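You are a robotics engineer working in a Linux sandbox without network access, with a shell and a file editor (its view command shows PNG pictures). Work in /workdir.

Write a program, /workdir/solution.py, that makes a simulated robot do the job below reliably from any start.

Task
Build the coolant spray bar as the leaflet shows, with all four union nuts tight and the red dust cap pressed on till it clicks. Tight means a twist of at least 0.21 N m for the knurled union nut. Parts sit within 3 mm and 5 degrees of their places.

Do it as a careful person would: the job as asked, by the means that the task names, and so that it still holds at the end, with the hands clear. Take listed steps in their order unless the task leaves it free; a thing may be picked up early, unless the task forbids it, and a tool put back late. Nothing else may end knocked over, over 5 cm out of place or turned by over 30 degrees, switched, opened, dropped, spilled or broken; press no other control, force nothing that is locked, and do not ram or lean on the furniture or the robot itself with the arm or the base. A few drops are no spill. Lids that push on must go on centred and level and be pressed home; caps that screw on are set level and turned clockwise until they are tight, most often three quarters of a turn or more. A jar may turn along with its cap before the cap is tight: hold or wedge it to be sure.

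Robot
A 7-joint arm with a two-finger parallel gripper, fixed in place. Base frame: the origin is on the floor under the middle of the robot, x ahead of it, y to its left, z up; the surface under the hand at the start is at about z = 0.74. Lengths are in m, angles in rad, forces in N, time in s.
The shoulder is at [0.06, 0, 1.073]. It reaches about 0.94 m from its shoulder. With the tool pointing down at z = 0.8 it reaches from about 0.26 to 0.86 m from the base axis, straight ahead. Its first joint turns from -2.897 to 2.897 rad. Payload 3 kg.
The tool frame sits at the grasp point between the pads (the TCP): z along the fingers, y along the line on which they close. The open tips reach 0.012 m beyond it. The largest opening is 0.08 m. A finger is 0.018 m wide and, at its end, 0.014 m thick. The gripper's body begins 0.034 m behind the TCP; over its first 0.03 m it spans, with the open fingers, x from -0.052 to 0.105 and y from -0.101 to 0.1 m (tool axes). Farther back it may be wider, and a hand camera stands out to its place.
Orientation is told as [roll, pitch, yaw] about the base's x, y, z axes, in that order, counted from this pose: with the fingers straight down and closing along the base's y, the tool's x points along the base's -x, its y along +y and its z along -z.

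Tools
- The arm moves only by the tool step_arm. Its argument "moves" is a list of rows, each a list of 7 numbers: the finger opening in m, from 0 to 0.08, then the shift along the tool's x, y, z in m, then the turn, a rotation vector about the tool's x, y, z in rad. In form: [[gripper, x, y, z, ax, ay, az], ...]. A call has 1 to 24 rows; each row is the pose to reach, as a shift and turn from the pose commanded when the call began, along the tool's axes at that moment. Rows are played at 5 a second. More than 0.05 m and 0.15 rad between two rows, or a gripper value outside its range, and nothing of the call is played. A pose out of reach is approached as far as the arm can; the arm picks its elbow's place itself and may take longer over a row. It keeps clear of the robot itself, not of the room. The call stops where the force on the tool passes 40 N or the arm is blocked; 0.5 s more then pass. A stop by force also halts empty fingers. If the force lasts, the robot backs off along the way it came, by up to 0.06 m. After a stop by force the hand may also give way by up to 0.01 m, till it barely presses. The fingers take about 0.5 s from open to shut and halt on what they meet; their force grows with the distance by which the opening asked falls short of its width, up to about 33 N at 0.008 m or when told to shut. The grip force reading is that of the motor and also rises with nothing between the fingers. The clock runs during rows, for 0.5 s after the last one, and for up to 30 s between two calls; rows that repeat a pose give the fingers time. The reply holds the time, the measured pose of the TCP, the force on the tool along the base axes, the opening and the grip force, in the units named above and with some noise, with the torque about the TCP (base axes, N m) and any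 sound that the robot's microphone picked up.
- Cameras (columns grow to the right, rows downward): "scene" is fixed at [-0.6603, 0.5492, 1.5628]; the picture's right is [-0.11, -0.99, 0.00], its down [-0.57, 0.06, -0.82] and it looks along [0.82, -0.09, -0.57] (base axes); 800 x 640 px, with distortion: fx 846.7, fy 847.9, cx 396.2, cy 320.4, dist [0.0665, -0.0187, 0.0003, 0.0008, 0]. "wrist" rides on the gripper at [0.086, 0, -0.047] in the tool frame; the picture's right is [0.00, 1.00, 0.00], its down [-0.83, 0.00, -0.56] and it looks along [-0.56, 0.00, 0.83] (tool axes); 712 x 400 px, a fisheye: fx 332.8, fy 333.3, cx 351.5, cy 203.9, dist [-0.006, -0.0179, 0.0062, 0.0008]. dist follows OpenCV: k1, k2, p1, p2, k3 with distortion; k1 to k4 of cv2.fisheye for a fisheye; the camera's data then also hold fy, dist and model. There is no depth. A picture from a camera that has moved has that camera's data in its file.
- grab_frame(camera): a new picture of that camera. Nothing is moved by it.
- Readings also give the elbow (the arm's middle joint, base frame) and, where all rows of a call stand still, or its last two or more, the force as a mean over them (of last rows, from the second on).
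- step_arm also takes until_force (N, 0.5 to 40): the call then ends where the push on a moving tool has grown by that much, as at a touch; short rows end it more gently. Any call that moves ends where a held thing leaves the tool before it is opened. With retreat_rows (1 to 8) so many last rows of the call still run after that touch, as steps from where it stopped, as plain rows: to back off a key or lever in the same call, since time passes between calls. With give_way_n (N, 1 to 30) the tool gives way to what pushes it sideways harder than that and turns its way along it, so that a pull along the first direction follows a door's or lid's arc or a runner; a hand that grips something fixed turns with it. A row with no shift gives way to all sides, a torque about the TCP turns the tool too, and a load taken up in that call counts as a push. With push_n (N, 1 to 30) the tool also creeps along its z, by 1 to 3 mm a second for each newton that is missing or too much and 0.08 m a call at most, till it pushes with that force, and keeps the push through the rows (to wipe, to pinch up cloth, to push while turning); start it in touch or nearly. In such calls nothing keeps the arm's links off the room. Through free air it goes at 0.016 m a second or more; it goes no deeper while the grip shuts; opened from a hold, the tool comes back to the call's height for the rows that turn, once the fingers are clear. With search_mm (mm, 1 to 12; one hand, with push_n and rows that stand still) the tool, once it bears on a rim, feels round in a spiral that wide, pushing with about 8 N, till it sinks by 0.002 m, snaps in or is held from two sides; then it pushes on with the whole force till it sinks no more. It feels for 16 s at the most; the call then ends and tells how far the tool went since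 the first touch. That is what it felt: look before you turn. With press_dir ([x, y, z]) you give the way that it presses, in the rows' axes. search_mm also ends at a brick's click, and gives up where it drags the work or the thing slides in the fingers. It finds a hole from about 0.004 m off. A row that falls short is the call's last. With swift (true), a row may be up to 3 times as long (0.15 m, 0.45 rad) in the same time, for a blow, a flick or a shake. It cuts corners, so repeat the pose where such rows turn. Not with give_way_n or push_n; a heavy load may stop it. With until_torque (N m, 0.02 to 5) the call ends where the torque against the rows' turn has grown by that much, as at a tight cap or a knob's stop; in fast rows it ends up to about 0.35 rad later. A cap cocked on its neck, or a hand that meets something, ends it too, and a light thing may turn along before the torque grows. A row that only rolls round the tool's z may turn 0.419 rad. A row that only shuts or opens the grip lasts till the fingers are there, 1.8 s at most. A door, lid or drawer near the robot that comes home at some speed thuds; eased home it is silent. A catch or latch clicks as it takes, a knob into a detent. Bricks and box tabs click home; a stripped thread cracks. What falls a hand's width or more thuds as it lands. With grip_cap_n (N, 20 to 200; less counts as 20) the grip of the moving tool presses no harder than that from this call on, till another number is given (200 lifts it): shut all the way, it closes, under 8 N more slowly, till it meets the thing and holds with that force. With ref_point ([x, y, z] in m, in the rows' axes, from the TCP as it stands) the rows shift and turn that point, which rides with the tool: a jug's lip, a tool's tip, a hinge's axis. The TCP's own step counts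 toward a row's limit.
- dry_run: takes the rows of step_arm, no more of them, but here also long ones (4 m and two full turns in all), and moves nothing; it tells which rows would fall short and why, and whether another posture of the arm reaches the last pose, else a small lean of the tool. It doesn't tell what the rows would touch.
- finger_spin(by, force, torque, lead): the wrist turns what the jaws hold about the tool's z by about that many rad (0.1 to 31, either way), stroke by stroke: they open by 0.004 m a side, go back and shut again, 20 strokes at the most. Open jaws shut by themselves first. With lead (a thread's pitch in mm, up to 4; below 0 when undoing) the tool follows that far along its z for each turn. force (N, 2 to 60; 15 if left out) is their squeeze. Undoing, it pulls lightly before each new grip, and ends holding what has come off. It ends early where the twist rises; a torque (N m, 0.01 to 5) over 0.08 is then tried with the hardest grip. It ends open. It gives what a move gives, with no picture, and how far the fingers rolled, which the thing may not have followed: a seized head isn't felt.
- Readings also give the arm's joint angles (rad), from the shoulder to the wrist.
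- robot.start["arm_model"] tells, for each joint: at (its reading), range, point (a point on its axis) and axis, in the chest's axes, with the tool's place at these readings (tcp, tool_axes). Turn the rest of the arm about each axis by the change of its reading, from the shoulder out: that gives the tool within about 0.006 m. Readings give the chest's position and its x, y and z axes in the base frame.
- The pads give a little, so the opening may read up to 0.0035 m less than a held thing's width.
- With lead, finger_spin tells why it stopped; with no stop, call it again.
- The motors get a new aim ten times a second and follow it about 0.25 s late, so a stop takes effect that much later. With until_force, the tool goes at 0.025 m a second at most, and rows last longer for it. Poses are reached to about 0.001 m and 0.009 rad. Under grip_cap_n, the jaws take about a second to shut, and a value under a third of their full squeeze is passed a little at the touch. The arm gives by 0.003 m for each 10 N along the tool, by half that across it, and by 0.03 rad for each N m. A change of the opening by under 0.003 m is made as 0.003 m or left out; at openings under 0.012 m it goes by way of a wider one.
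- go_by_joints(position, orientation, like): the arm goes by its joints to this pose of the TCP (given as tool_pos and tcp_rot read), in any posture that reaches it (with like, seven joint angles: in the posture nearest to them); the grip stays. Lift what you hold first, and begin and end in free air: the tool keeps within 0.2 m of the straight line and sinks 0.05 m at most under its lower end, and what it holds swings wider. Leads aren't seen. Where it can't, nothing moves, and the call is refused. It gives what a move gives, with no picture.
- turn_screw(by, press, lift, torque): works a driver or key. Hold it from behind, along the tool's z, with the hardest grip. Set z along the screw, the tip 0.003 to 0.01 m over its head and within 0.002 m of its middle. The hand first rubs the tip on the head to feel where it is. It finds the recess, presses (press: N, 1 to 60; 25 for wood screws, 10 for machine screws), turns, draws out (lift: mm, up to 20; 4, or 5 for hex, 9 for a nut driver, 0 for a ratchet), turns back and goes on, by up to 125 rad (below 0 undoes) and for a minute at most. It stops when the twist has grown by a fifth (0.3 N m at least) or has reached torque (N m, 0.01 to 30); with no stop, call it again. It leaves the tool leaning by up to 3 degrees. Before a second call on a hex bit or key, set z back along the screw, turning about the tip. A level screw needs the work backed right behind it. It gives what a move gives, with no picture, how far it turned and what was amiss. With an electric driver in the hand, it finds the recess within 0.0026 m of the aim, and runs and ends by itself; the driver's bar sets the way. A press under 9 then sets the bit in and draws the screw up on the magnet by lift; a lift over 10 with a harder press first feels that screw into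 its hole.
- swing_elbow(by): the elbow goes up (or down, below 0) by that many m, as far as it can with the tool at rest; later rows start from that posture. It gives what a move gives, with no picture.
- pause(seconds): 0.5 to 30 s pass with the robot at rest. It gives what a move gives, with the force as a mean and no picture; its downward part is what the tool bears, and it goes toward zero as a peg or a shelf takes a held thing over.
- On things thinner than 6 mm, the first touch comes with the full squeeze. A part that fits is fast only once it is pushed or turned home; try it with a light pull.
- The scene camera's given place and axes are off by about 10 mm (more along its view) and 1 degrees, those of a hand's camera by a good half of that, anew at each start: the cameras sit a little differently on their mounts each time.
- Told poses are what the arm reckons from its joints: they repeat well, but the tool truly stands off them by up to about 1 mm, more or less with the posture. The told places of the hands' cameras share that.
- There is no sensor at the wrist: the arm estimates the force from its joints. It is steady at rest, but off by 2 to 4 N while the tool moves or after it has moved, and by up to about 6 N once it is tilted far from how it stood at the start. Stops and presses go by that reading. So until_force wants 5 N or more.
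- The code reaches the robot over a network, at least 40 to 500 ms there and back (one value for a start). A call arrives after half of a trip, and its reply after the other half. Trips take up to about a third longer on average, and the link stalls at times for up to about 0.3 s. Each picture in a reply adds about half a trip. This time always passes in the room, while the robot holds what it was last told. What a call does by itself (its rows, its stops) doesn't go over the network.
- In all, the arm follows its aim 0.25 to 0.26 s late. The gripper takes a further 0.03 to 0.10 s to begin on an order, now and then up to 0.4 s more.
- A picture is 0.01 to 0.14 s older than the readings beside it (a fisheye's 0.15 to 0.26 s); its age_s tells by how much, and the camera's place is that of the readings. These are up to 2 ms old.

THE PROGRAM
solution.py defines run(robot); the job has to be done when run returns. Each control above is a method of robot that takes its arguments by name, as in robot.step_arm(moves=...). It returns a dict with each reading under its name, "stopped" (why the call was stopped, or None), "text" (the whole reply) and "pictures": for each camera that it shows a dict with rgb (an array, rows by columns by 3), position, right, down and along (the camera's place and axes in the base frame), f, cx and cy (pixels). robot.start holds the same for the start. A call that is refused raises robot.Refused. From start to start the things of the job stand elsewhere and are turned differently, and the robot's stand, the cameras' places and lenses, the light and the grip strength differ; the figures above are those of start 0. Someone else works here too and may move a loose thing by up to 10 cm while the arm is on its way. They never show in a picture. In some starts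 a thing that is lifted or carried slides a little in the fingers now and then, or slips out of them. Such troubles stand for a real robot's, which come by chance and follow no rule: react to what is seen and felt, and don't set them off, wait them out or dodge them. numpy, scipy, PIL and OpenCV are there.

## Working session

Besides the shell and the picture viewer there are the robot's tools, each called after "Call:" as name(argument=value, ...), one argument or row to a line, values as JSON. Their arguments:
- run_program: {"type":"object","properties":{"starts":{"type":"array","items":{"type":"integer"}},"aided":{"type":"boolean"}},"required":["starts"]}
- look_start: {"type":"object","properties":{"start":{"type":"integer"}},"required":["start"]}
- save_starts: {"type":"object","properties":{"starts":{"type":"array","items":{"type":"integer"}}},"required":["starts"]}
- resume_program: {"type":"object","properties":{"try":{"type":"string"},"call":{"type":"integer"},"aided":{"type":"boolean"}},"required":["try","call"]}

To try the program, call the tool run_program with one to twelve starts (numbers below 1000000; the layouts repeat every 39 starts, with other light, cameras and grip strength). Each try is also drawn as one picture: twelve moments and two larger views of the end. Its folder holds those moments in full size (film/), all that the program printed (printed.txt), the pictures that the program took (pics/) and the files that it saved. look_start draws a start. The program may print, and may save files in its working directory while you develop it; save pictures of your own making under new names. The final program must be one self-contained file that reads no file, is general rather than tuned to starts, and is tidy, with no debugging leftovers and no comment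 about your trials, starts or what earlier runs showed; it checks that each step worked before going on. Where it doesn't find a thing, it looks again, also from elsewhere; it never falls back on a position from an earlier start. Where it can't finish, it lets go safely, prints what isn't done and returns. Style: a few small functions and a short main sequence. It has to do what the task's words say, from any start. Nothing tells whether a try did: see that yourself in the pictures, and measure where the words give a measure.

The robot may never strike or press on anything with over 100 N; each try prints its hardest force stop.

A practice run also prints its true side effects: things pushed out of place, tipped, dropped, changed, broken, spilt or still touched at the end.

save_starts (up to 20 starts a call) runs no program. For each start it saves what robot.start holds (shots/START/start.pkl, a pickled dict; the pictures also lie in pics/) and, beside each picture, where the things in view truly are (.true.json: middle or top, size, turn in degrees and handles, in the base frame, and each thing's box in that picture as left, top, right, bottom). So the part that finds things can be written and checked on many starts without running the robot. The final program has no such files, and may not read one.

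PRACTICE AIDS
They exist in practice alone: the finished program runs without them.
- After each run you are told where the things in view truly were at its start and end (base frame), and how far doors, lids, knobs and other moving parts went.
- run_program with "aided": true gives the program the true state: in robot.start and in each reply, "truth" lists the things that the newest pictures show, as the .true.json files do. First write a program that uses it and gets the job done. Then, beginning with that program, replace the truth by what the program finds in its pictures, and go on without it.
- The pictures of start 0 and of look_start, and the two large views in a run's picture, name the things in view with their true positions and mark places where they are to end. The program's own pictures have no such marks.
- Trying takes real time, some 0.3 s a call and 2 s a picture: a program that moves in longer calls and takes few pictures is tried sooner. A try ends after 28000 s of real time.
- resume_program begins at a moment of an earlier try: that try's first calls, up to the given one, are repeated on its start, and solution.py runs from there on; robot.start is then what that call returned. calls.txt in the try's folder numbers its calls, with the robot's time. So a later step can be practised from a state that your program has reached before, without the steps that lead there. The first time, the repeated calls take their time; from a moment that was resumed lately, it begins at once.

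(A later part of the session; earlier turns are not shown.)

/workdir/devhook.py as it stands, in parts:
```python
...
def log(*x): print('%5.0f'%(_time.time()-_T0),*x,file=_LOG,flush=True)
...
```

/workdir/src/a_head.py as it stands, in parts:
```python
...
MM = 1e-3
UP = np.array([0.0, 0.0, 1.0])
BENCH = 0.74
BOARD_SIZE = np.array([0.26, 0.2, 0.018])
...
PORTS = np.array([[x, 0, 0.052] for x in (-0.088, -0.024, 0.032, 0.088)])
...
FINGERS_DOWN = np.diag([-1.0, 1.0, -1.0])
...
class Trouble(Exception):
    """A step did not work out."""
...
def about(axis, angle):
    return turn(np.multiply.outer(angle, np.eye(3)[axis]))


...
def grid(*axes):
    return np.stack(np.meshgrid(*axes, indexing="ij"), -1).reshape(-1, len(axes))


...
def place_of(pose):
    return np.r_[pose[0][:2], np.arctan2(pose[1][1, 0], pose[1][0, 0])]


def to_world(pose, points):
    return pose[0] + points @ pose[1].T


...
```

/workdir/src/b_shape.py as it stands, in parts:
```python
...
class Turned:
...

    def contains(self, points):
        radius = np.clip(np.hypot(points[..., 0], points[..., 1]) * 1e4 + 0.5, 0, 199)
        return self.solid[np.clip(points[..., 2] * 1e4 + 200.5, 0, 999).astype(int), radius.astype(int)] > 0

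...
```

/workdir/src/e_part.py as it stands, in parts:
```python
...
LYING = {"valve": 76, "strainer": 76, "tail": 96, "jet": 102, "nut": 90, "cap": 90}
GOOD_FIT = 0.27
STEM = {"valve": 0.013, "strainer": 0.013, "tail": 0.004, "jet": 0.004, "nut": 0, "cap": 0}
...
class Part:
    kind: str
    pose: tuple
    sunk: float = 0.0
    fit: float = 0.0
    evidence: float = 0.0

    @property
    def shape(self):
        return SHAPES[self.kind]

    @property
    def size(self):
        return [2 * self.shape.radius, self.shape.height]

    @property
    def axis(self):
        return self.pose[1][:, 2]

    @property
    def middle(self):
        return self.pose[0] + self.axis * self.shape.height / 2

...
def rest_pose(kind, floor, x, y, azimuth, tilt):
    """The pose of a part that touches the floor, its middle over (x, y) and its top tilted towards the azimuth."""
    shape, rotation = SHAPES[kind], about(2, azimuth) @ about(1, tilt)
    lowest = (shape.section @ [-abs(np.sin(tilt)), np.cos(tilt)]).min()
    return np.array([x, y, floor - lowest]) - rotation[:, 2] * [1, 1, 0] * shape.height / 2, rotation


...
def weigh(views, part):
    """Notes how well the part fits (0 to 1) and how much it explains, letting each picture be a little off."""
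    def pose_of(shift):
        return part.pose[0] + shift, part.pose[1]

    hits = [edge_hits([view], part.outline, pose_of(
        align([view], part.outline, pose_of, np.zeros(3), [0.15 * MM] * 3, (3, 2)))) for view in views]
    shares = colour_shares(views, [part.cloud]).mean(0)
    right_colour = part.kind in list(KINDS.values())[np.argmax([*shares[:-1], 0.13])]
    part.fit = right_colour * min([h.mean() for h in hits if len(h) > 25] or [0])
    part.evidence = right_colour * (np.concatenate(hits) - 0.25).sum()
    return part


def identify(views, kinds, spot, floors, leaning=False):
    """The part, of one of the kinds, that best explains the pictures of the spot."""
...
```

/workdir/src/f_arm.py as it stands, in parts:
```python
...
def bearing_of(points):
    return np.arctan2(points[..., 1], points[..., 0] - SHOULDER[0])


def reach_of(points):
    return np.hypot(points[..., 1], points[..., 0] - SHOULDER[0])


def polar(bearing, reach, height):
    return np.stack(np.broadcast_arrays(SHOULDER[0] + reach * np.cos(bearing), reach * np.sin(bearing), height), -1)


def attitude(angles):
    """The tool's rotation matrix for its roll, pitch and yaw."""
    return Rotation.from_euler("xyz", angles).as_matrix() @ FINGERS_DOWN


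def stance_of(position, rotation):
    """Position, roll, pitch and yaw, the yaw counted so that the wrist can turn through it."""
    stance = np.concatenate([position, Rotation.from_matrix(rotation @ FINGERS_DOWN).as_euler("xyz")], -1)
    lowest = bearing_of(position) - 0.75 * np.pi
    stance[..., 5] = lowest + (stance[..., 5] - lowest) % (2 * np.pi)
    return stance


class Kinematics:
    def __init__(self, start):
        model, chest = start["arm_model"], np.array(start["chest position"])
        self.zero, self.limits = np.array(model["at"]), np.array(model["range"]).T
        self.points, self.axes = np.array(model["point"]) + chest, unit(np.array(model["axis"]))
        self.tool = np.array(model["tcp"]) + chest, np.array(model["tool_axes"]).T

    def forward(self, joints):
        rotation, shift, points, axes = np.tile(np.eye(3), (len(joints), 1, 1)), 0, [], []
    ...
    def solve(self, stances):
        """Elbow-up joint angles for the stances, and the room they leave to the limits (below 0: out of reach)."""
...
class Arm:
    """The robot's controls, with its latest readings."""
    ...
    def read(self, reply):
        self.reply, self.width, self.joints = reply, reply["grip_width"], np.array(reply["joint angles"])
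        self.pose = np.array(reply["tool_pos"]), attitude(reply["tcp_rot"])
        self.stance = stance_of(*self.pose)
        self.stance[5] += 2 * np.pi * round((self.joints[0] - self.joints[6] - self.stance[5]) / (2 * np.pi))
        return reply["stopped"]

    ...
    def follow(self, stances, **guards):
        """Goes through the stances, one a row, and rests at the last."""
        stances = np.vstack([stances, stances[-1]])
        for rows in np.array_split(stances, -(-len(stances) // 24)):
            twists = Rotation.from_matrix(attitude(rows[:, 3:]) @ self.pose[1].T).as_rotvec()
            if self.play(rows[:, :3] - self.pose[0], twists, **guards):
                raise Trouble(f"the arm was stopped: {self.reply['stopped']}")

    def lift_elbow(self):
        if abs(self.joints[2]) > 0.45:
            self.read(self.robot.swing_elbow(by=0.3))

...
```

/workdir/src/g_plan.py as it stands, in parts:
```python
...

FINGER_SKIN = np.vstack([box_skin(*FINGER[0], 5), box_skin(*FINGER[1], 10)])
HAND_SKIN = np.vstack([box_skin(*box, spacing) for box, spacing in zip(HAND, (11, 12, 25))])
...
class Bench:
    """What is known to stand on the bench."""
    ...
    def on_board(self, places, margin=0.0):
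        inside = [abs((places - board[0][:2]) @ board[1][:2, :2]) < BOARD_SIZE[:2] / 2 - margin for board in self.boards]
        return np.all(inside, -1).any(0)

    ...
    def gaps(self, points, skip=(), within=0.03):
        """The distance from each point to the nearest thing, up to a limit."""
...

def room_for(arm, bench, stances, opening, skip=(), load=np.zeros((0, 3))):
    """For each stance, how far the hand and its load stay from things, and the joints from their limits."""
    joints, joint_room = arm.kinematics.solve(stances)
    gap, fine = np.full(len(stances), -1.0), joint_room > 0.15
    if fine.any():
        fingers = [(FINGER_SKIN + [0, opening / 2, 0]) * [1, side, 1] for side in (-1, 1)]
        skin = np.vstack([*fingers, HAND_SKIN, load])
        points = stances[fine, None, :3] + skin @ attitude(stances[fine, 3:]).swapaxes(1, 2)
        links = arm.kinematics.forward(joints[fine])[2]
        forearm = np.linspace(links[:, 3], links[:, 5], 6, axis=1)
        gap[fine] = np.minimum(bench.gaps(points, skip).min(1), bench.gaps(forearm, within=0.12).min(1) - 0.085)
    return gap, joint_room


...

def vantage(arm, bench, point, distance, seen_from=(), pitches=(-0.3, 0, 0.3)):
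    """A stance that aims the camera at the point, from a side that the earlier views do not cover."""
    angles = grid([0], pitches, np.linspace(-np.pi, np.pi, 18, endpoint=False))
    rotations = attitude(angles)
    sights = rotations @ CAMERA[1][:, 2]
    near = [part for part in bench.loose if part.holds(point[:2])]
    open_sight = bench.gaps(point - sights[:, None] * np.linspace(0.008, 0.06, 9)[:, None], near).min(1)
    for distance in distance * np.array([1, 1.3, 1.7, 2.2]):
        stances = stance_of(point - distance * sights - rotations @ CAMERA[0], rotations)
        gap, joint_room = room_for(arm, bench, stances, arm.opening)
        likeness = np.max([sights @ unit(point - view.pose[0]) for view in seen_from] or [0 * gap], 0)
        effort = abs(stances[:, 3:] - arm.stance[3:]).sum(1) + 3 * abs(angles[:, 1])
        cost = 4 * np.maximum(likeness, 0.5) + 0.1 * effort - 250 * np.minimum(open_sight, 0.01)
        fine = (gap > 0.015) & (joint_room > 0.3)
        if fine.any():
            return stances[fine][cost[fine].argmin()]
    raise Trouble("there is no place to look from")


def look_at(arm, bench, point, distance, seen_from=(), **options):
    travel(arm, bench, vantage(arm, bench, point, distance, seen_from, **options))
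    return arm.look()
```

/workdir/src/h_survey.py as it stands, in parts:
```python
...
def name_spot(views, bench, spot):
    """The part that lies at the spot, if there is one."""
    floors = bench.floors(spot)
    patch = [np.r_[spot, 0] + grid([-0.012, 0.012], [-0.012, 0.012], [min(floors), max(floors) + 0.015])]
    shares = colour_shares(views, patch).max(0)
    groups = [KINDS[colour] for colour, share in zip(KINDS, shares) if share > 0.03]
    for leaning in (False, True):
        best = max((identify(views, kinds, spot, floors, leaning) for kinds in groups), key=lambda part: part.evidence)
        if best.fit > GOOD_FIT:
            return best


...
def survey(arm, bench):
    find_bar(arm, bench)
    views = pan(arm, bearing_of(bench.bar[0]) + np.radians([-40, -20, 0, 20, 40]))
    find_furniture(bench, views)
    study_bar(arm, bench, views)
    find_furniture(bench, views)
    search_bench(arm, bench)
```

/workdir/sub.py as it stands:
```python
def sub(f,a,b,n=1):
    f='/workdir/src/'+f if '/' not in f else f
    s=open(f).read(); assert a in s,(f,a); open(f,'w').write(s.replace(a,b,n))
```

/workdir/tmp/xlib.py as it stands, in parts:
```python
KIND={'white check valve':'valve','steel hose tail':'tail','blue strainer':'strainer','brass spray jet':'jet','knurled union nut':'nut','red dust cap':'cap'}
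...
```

```bash
cd /workdir && cat runs/013_start27/log.txt | cut -c1-420 | head -60; cat runs/013_start27/printed.txt | tail -5; ls runs/013_start27
```

```text
   21   elbow [-0.15  0.71  0.78  1.89 -0.14  1.01 -2.14] [ 0.29  0.56  0.3   1.88  0.24  1.02 -2.39] [0.1 0.5 0.2] 1.4
   28   elbow [ 1.4   0.44 -0.67  2.18  0.44  0.66  1.46] [ 1.26  0.4  -0.53  2.18  0.33  0.63  1.54] [-0.2  0.  -0.1] 1.1
   35 cal 0.6222948522181494 [ 0.8062  0.8928 -1.6533  6.9316 -6.4707 -2.2234] [ 0.4789  0.3624 -2.9571] [0.4789 0.3624 0.7398]
   44 valve 0 (1.5, 0) seen [ 0.1 -0.2  0. ] 0.5421469911900284
   51  grip 0.0173
   66  search left -0.1 lat [ 0.7 -0.5] t76.1 [0.5653, 0.3793, 0.8048] F[0.1, -0.7, -1.3] w0.0173 ['mean force: [-0.08, -0.57, 1.6]', 'the tool went since the first touch: [-0.0001, -0.0001, -0.011]', 'stopped in row 3: it sank and bears again, or is held from two sides; the commanded pose is now the measured one']
   70  -> ([0.565, 0.379, 0.79], 0, [0.779, 0.801]) [0.5654 0.3785 0.779 ]
   78 strainer 1 (0, 2) seen [-0.2  0.   0. ] 0.5383712337265094
   81  grip 0.017
   85   elbow [ 1.2   0.48 -0.5   2.13  0.38  0.62  1.22] [ 0.99  0.44 -0.29  2.13  0.22  0.6   1.33] [0.3 0.4 0.9] 1.1
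   96  search left -0.1 lat [-0.1  2. ] t110.1 [0.5022, 0.3671, 0.8052] F[0.7, -1.2, 0.8] w0.017 ['mean force: [0.27, -0.95, 2.77]', 'the tool went since the first touch: [0.0004, 0.0003, -0.0113]', 'stopped in row 3: it sank and bears again, or is held from two sides; the commanded pose is now the measured one']
  100  -> ([0.502, 0.367, 0.79], 0, [0.779, 0.801]) [0.5025 0.3668 0.779 ]
  108 strainer 2 (-3, 0) seen [ 0.8 -0.3  0. ] 0.5435389584706505
  111  grip 0.017
  131  search left -0.1 lat [-2.4 -0. ] t148.0 [0.4477, 0.3561, 0.8056] F[0.9, 0.6, 1.2] w0.017 ['mean force: [-0.58, 0.47, 4.26]', 'the tool went since the first touch: [-0.0011, 0.0023, -0.0129]', 'stopped in row 3: it sank and bears again, or is held from two sides; the commanded pose is now the measured one']
  134  -> ([0.447, 0.356, 0.79], 0, [0.779, 0.801]) [0.4475 0.3565 0.779 ]
  141 strainer 3 (2, 2) seen [-0.  -0.2  0. ] 0.5593465097017497
  143  grip 0.017
  159  search left 0.3 lat [1.4 1.4] t183.9 [0.3934, 0.3454, 0.8054] F[-0.6, -1.1, 0.8] w0.017 ['mean force: [-2.28, -0.46, 4.9]', 'the tool went since the first touch: [-0.0012, 0.0005, -0.012]', 'stopped in row 3: it sank and bears again, or is held from two sides; the commanded pose is now the measured one']
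  162  -> ([0.393, 0.345, 0.79], 0, [0.779, 0.801]) [0.3924 0.3463 0.779 ]
  170 tail 0 (1.5, 1) seen [-0.1  0.8  0. ] 0.5373415168246584
  173  grip 0.0113
  194  search left 1.0 lat [0.5 2.4] t227.5 [0.5649, 0.38, 0.8298] F[0.9, 0.4, -0.8] w0.0113 ['mean force: [-1.77, 0.18, 5.65]', 'the tool went since the first touch: [-0.0019, 0.0015, -0.0015]', 'stopped in row 3: it sank and bears again, or is held from two sides; the commanded pose is now the measured one']
  198  -> ([0.565, 0.379, 0.819], 0, [0.797, 0.84]) [0.5654 0.3785 0.797 ]
  204   elbow [ 0.47  0.3   0.64  2.5  -0.44  0.43 -1.65] [ 0.87  0.25  0.28  2.52 -0.17  0.39 -1.84] [ 0.5  0.2 -0.4] 1.3
  206 jet 1 (0, 2) seen [0.3 0.3 0. ] 0.6217935335778908
  208  grip 0.011
  224  search left -0.5 lat [-1.3  0.5] t265.9 [0.5013, 0.3683, 0.8169] F[-0.2, -0.4, 0.7] w0.0113 ['mean force: [-1.94, -2.73, 5.7]', 'the tool went since the first touch: [-0.0014, 0.0006, -0.0009]', 'stops so far: 1, the hardest at 40 N', 'stopped in row 3: the force on the tool passed its limit at 40 N (the readings are from after the stop); the commanded pose is now the measured one']
  227  -> ([0.502, 0.368, 0.81], 0, [0.797, 0.822]) [0.5025 0.3668 0.797 ]
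  233 jet 2 (-3, 0) seen [0.3 0.1 0. ] 0.5944203328727773
  236  grip 0.011
  254  search left -0.6 lat [-3.4 -0.8] t301.4 [0.4479, 0.3559, 0.817] F[-1.9, 1.2, 1.8] w0.011 ['mean force: [-0.99, 1.09, 5.88]', 'the tool went since the first touch: [0.0026, 0.0015, -0.0039]', 'stops so far: 1, the hardest at 40 N', 'stopped in row 3: it sank and bears again, or is held from two sides; the commanded pose is now the measured one']
  257  -> ([0.447, 0.357, 0.81], 0, [0.797, 0.822]) [0.4475 0.3565 0.797 ]
  264 jet 3 (1, 0) seen [-0.   0.8  0. ] 0.5686768875586703
  270  grip 0.011
  290  search left -0.5 lat [1.6 1.3] t343.4 [0.3937, 0.3453, 0.8177] F[-1.0, 0.1, 1.4] w0.011 ['mean force: [-0.6, -1.67, 6.06]', 'the tool went since the first touch: [0.0016, -0.0008, -0.001]', 'stops so far: 1, the hardest at 40 N', 'stopped in row 3: it sank and bears again, or is held from two sides; the commanded pose is now the measured one']
  294  -> ([0.392, 0.346, 0.81], 0, [0.797, 0.822]) [0.3924 0.3463 0.797 ]
  301 nut 0 (1.5, 1.5) seen [-0.4  0.2  0. ] 0.590825746308553
  303  grip 0.029
  322  search left 1.1 lat [-1.1  1.3] t382.1 [0.5668, 0.3805, 0.815] F[0.0, -1.0, -1.8] w0.0292 ['mean force: [0.12, -1.94, 2.99]', 'the tool went since the first touch: [-0.001, 0.0011, -0.001]', 'stops so far: 1, the hardest at 40 N', 'stopped in row 3: it sank and bears again, or is held from two sides; the commanded pose is now the measured one']
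  378  spin t444.6 [0.5657, 0.378, 0.8114] F[-0.4, -0.3, 0.5] w0.0453 ['mean force: [-0.53, -0.31, 0.52]', 'stops so far: 1, the hardest at 40 N', 'fingers rolled: 18.326', 'strokes: 7']
  421  spin t491.3 [0.5654, 0.3782, 0.811] F[-0.8, -0.1, 1.0] w0.046 ['mean force: [-0.8, -0.1, 1.14]', 'stops so far: 1, the hardest at 40 N', 'fingers rolled: 7.191', 'strokes: 5', 'stopped: the twist at the wrist rose to the torque asked for']
  425  -> ([0.566, 0.379, 0.795], 0, [0.784, 0.807]) [0.5654 0.3785 0.7895]
  432   elbow [-0.26  0.75  0.55  1.7  -0.49  0.85 -2.63] [ 0.11  0.66  0.12  1.72 -0.1   0.78 -2.86] [ 0.2  0.2 -1. ] 1.4
  434 nut 1 (0, 3) seen [ 0.  -0.5  0. ] 0.5402451336515423
  438  grip 0.029
  468  search left 0.3 lat [0.7 3. ] t535.6 [0.5029, 0.3668, 0.8148] F[-0.4, -0.1, 0.3] w0.029 ['mean force: [0.12, -0.81, 3.51]', 'the tool went since the first touch: [0.0003, -0.0038, -0.0138]', 'stops so far: 1, the hardest at 40 N', 'stopped in row 3: it sank and bears again, or is held from two sides; the commanded pose is now the measured one']
  471  -> ([0.503, 0.367, 0.801], 0, [0.79, 0.813]) [0.5025 0.3668 0.7895]
  481 cap 0 (1.5, 0) seen [0.5 0.1 0. ] 0.586207719543309
  483  grip 0.0163
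  529  search left -19.3 lat [-0.9  0.3] t589.4 [0.5666, 0.3802, 0.8248] F[-2.8, -1.0, 6.5] w0.0163 ['mean force: [-0.32, -0.13, 5.44]', 'the tool went since the first touch: [0.0001, 0.0015, -0.0001]', 'stops so far: 1, the hardest at 40 N']
  535  push 12 left -19.3 t592.4 [0.5666, 0.3802, 0.8248] F[-2.7, -1.7, 13.5] w0.0163 ['mean force: [-2.28, -1.38, 11.62]', 'stops so far: 1, the hardest at 40 N']
  541  push 20 left -20.1 t595.4 [0.5671, 0.3804, 0.824] F[-5.3, -3.4, 19.0] w0.0163 ['mean force: [-5.12, -3.29, 19.25]', 'stops so far: 1, the hardest at 40 N']
  546  push 30 left -20.7 t598.4 [0.5675, 0.3807, 0.8234] F[-9.9, -6.3, 31.1] w0.0163 ['mean force: [-9.17, -5.83, 29.43]', 'stops so far: 1, the hardest at 40 N']
  552  -> ([0.567, 0.381, 0.816], 0, [0.807, 0.825]) [0.5654 0.3785 0.826 ]
calls.txt
film
film.png
log.txt
pics
printed.txt
solution.py
views.jsonl
```

```bash
cd /workdir && cat > src/i_grasp.py <<'E'

# ---------------------------------------------------------------- choosing grasps

# The stretch of each part that the pads may hold, and the opening that this reads.
WAIST = {"valve": (0.013, 0.022), "strainer": (0.013, 0.022), "tail": (0.014, 0.034), "jet": (0.0065, 0.0205),
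         "nut": (0.004, 0.018), "cap": (0.002, 0.018)}
WIDTH = {"valve": 0.017, "strainer": 0.017, "tail": 0.011, "jet": 0.011, "nut": 0.029, "cap": 0.016}
# Heights of a part's foot above the top of its port: where it meets what it goes into, and where it comes to rest.
ENTRY = {"valve": 0.0, "strainer": 0.0, "tail": 0.009, "jet": 0.009, "nut": 0.03, "cap": 0.048}
SEAT = {"valve": -0.013, "strainer": -0.013, "tail": 0.005, "jet": 0.005, "nut": -0.0025, "cap": 0.035}
# How far above a part's foot the fingertips have to stay as it goes in.
FREE_END = {"valve": 0.014, "strainer": 0.014, "tail": 0.012, "jet": 0.008, "nut": 0.009, "cap": 0.004}
PAD = grid([-9, 9], [0], [-6, 12]) * MM
SPARE = 0.0012
PLAY = 0.008


@dataclass
class Grasp:
    hold: tuple
    pick: np.ndarray
    place: np.ndarray


def seated(bench, kind, port):
    """The part as it is to sit at the port."""
    return Part(kind, (to_world(bench.bar, PORTS[port] + SEAT[kind] * UP), np.eye(3)), FREE_END[kind] - SPARE)


def headings(part):
    """The part's rotation and tilt for each heading of the hand that closes the fingers level and across the part."""
    tilt, azimuth = np.arccos(np.clip(part.axis[2], -1, 1)), np.arctan2(part.axis[1], part.axis[0])
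    if abs(np.sin(tilt)) < 0.1:
        return about(2, np.radians(np.arange(0, 360, 15))) @ about(1, tilt), np.array([tilt] * 24)
    tilts = np.array([tilt, -tilt])
    return about(2, azimuth + np.array([0, np.pi])) @ about(1, tilts), tilts


def pad_place(kind, lean, ends):
    """The TCP's place on the part that grips the longest stretch and keeps off the floors, and that length."""
    rotation, places = about(1, lean) @ FINGERS_DOWN, grid(np.arange(-14, 14.1, 0.5), [0], np.arange(-12, 45, 0.5)) * MM
    low, high = WAIST[kind]
    x, _, z = ((np.outer([*np.linspace(low, high, 15), 0.005], UP) - places[:, None]) @ rotation).T
    depth = np.minimum(0.009 - abs(x), 0.009 - abs(z - 0.003))
    length = np.clip(depth[:-1] / 0.0025, 0, 1).mean(0) * (high - low)
    merit = length - 0.15 * np.hypot(x[7], z[7] - 0.003) - (kind in ("jet", "tail")) * (depth[-1] > -0.003)
    for part, tilt in ends:
        lowest = ((places[:, None] + PAD @ rotation.T) @ about(1, tilt)[2]).min(1)
        merit[part.pose[0][2] + lowest < part.floor + SPARE - 1e-5] = -1
    best = merit.argmax()
    return (places[best], rotation), length[best] * (merit[best] > -0.5)


def strain(arm, bench, stances, kind, skip):
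    """How awkward each stance is for the hand round a part of that kind; infinite where it cannot be taken."""
    gap, joint_room = room_for(arm, bench, stances, WIDTH[kind] + PLAY, skip)
    cost = np.where(gap > 0.0003, 15 * np.maximum(0.4 - joint_room, 0) + 0.05 * abs(stances[:, 5] - arm.stance[5]), np.inf)
    if np.isfinite(cost).any():
        fine = np.isfinite(cost)
        gap = room_for(arm, bench, raised(stances[fine], 0.005), WIDTH[kind] + PLAY, skip)[0]
        cost[fine] += np.clip(0.005 - gap, 0, 0.01) / MM
    return cost


def tool_stances(part, rotations, hold):
    return stance_of(part.pose[0] + rotations @ hold[0], rotations @ hold[1])


def plan_grasp(arm, bench, part, goal, skip=()):
    """The easiest grasp that takes the part from where it is to the goal, if there is one."""
    (starts, start_tilts), (ends, end_tilts) = headings(part), headings(goal)
    options, best, least = [], None, 9.0
    for first, last, pitch in grid(np.unique(start_tilts), np.unique(end_tilts), np.radians(np.arange(-56, 57, 4))):
        final = (pitch - first + last + np.pi) % (2 * np.pi) - np.pi
        options += [(pitch ** 2 + 2 * final ** 2, first, last, pitch - first)] * bool(abs(final) < 1.0)
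    for cost, first, last, lean in sorted(options):
        if cost >= least:
            break
        hold, length = pad_place(part.kind, lean, [(part, first), (goal, last)])
        cost += 0.5 * max(0.007 - length, 0) / MM if length > 0.002 else np.inf
        stances = []
        for end, rotations in ((part, starts[start_tilts == first]), (goal, ends[end_tilts == last])):
            if cost < least:
                choice = tool_stances(end, rotations, hold)
                costs = strain(arm, bench, choice, part.kind, [part, *skip])
                cost, stances = cost + costs.min(), stances + [choice[costs.argmin()]]
        if cost < least:
            best, least = Grasp(hold, *stances), cost
    return best


def free_spots(bench, part, count=4):
    """Places near the part, well within reach, with room for it to lie and for the hand round it."""
    spots = MAP_PLACES[::4, ::4][bench.top[::4, ::4] > 0.05]
    spots = spots[(abs(reach_of(spots) - 0.58) < 0.14) & (bench.on_board(spots, 0.035) | ~bench.on_board(spots, -0.03))]
    floors = BENCH + bench.on_board(spots) * BOARD_SIZE[2]
    ring = 0.045 * about(2, np.radians(np.arange(0, 360, 20)))[..., 0]
    around = np.c_[spots, floors + 0.012][:, None] + np.vstack([ring, ring / 2])
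    cost = np.linalg.norm(spots - part.middle[:2], axis=1) + 40 * (0.012 - bench.gaps(around, [part], 0.012)).max(1)
    for _ in range(count):
        best = cost.argmin()
        yield floors[best], *spots[best]
        cost += np.linalg.norm(spots - spots[best], axis=1) < 0.05


def plan_detour(arm, bench, part, goal, skip):
    """A place to lay the part down first, from which it can reach the goal, and the grasp that takes it there."""
    tilts = np.radians([0] if part.axis[2] > 0.5 else [LYING[part.kind], 100])
    for floor, x, y in free_spots(bench, part):
        for tilt, aside in grid(tilts, np.radians([0, 40, -40, 80, -80])):
            azimuth = bearing_of(np.array([x, y])) + np.pi + aside
            left, settled = (Part(part.kind, rest_pose(part.kind, floor, x, y, azimuth, t)) for t in (tilt, tilts[0]))
            grasp = plan_grasp(arm, bench, part, left)
            if grasp and plan_grasp(arm, bench, settled, goal, [part, *skip]):
                return left, grasp
    raise Trouble(f"the {part.kind} cannot be grasped")
E
python3 - <<'E'
from sub import sub
sub('e_part.py','''    @property
    def cloud(self):''','''    @property
    def floor(self):
        """The height of the surface round the part."""
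        return self.pose[0][2] + self.shape.lowest(np.arccos(np.clip(self.axis[2], -1, 1))) + self.sunk

    @property
    def cloud(self):''')
sub('e_part.py','''    lowest = (shape.section @ [-abs(np.sin(tilt)), np.cos(tilt)]).min()
    return np.array([x, y, floor - lowest]) -''','''    return np.array([x, y, floor - shape.lowest(tilt)]) -''')
sub('b_shape.py','''    def contains(self''','''    def lowest(self, tilt):
        return (self.section @ [-abs(np.sin(tilt)), np.cos(tilt)]).min()

    def contains(self''')
sub('e_part.py','''min([h.mean() for h in hits if len(h) > 25] or [0])''','''np.exp(np.mean([np.log(h.mean() + 1e-3) for h in hits if len(h) > 25] or [-9]))''')
sub('e_part.py','GOOD_FIT = 0.27','GOOD_FIT = 0.28')
sub('h_survey.py','''    for leaning in (False, True):
        best = max((identify(views, kinds, spot, floors, leaning) for kinds in groups), key=lambda part: part.evidence)
        if best.fit > GOOD_FIT:
            return best
''','''    parts = [identify(views, kinds, spot, floors) for kinds in groups]
    if max([part.fit for part in parts] or [1]) < 0.45:
        leaning = [identify(views, kinds, spot, floors, True) for kinds in groups]
        parts += [part for part in leaning if part.fit > max(0.4, *(1.25 * other.fit for other in parts))]
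    return max((part for part in parts if part.fit > GOOD_FIT), key=lambda part: part.evidence, default=None)
''')
sub('f_arm.py','''class Kinematics:''','''def raised(stance, height):
    return stance + [0, 0, height, 0, 0, 0]


class Kinematics:''')
s=open('src/g_plan.py').read(); i=s.index('def room_for'); j=s.index('def vantage')
s=s[:i]+'''def hand_points(stances, opening, load):
    fingers = [(FINGER_SKIN + [0, opening / 2, 0]) * [1, side, 1] for side in (-1, 1)]
    return stances[:, None, :3] + np.vstack([HAND_SKIN, *fingers, *load]) @ attitude(stances[:, 3:]).swapaxes(1, 2)


def room_for(arm, bench, stances, opening, skip=(), load=()):
    """For each stance, how far the hand and its load stay from things, and the joints from their limits."""
    joints, joint_room = arm.kinematics.solve(stances)
    gap, fine = np.full(len(stances), -1.0), joint_room > 0.15
    if fine.any():
        hand = bench.gaps(hand_points(stances[fine], opening, load), skip)
        hand[:, :len(HAND_SKIN)] -= 0.002
        links = arm.kinematics.forward(joints[fine])[2]
        forearm = bench.gaps(np.linspace(links[:, 3], links[:, 5], 6, axis=1), within=0.12) - 0.085
        gap[fine] = np.minimum(hand.min(1), forearm.min(1))
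    return gap, joint_room


def headroom(stances, opening, load=()):
    """How far the hand and its load are above all that may lie loose."""
    return hand_points(stances, opening, load)[..., 2].min(1) - LOOSE_TOP


def rows_through(corners):
    rows = [corners[0]]
    for a, b in zip(corners, corners[1:]):
        count = max(np.linalg.norm((b - a)[:3]) / 0.035, np.linalg.norm((b - a)[3:]) / 0.12)
        rows += list(np.linspace(a, b, int(np.ceil(count)) + 1)[1:]) + [b] * bool(count > 0.5)
    return np.array(rows)


def travel(arm, bench, goal, load=()):
    """Goes up, across on the lowest clear route, and down to the goal stance."""
    tops = np.array([arm.stance, arm.stance, goal, goal])
    tops[:, 2] = tops[:, 2].max()
    tops[:, 2] -= min(headroom(rows_through(tops), arm.opening, load).min(), 0)
    detours = grid([0, 0.015, 0.03, 0.05, 0.08, 0.12, 0.2], [0, 0.05, 0.1, 0.18])
    for rise, inward in sorted(detours, key=lambda detour: 2 * detour[0] + detour[1]):
        corners = raised(tops, rise)
        corners[1:3, :3] = polar(bearing_of(corners), np.maximum(reach_of(corners) - inward, 0.35), corners[:, 2])[1:3]
        if room_for(arm, bench, rows_through(corners), arm.opening, load=load)[0].min() > 0.01:
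            arm.follow(rows_through([arm.stance, *corners, goal]))
            return
    raise Trouble("there is no clear way")


'''+s[j:]
s=s.replace('FINGER_SKIN = ','LOOSE_TOP = BENCH + 0.068\nFINGER_SKIN = ',1)
s=s.replace('fine = (gap > 0.015) & (joint_room > 0.3)','fine = (gap > 0.013) & (joint_room > 0.3) & (headroom(stances, arm.opening) > 0)')
s=s.replace('np.array([1, 1.3, 1.7, 2.2])','np.array([1, 1.15, 1.3, 1.7, 2.2])')
s=s.replace('''    travel(arm, bench, vantage(arm, bench, point, distance, seen_from, **options))
''','''    travel(arm, bench, vantage(arm, bench, point, distance, seen_from, pitches))
    arm.lift_elbow()
''').replace('seen_from=(), **options):','seen_from=(), pitches=(-0.3, 0, 0.3)):').replace('def vantage(arm, bench, point, distance, seen_from=(), pitches=(-0.3, 0, 0.3)):','def vantage(arm, bench, point, distance, seen_from, pitches):')
open('src/g_plan.py','w').write(s)
E
cat > tmp/x3.py <<'E'
import pickle
def compare(arm,bench,T):
    bad=0; used=set()
    for t in T:
        if t['name'] not in KIND: continue
        c=[p for p in bench.loose if p.kind==KIND[t['name']] and np.linalg.norm(p.middle-t['centre'])<.003 and abs(np.degrees(np.arccos(np.clip(p.axis[2],-1,1)))-t['tilt'])<8]
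        if c: used.add(id(c[0]))
        else: print('MISS',KIND[t['name']],t['centre'],t['tilt'])
    for p in bench.loose:
        if id(p) not in used: print('EXTRA',p.kind,p.middle.round(3),round(np.degrees(np.arccos(np.clip(p.axis[2],-1,1)))),round(p.fit,2))
def dump(arm,bench):
    d=dict(bench.__dict__); d['loose']=[p.__dict__ for p in bench.loose]; d['stacks']=[[p.__dict__ for p in s] for s in bench.stacks]
    pickle.dump(d,open('bench.pkl','wb'))
_insp=inspect
def inspect(arm,bench,centre):
    TAG[0]='i %.4f %.4f'%tuple(centre); _insp(arm,bench,centre); TAG[0]='mid'; log('inspect',centre,len(bench.loose))
_sb=study_bar
def study_bar(arm,bench,views):
    TAG[0]='cal'; _sb(arm,bench,views); TAG[0]='mid'; log('bar',place_of(bench.bar),arm.mount*1e3)
_fb=find_bar
def find_bar(arm,bench):
    TAG[0]='first'; _fb(arm,bench); TAG[0]='pan'
def run2(robot):
    arm,bench=Arm(robot),Bench()
    survey(arm,bench); dump(arm,bench)
    T={}
    for l in open('views.jsonl'):
        tr=_json.loads(l)['truth']
    compare(arm,bench,robot.start['truth']); print('t',arm.reply['time_s'],'minfit',round(min(p.fit for p in bench.loose),2))
E
./build.sh devhook.py tmp/xlib.py tmp/x3.py
```

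```text
1158 solution.py
```

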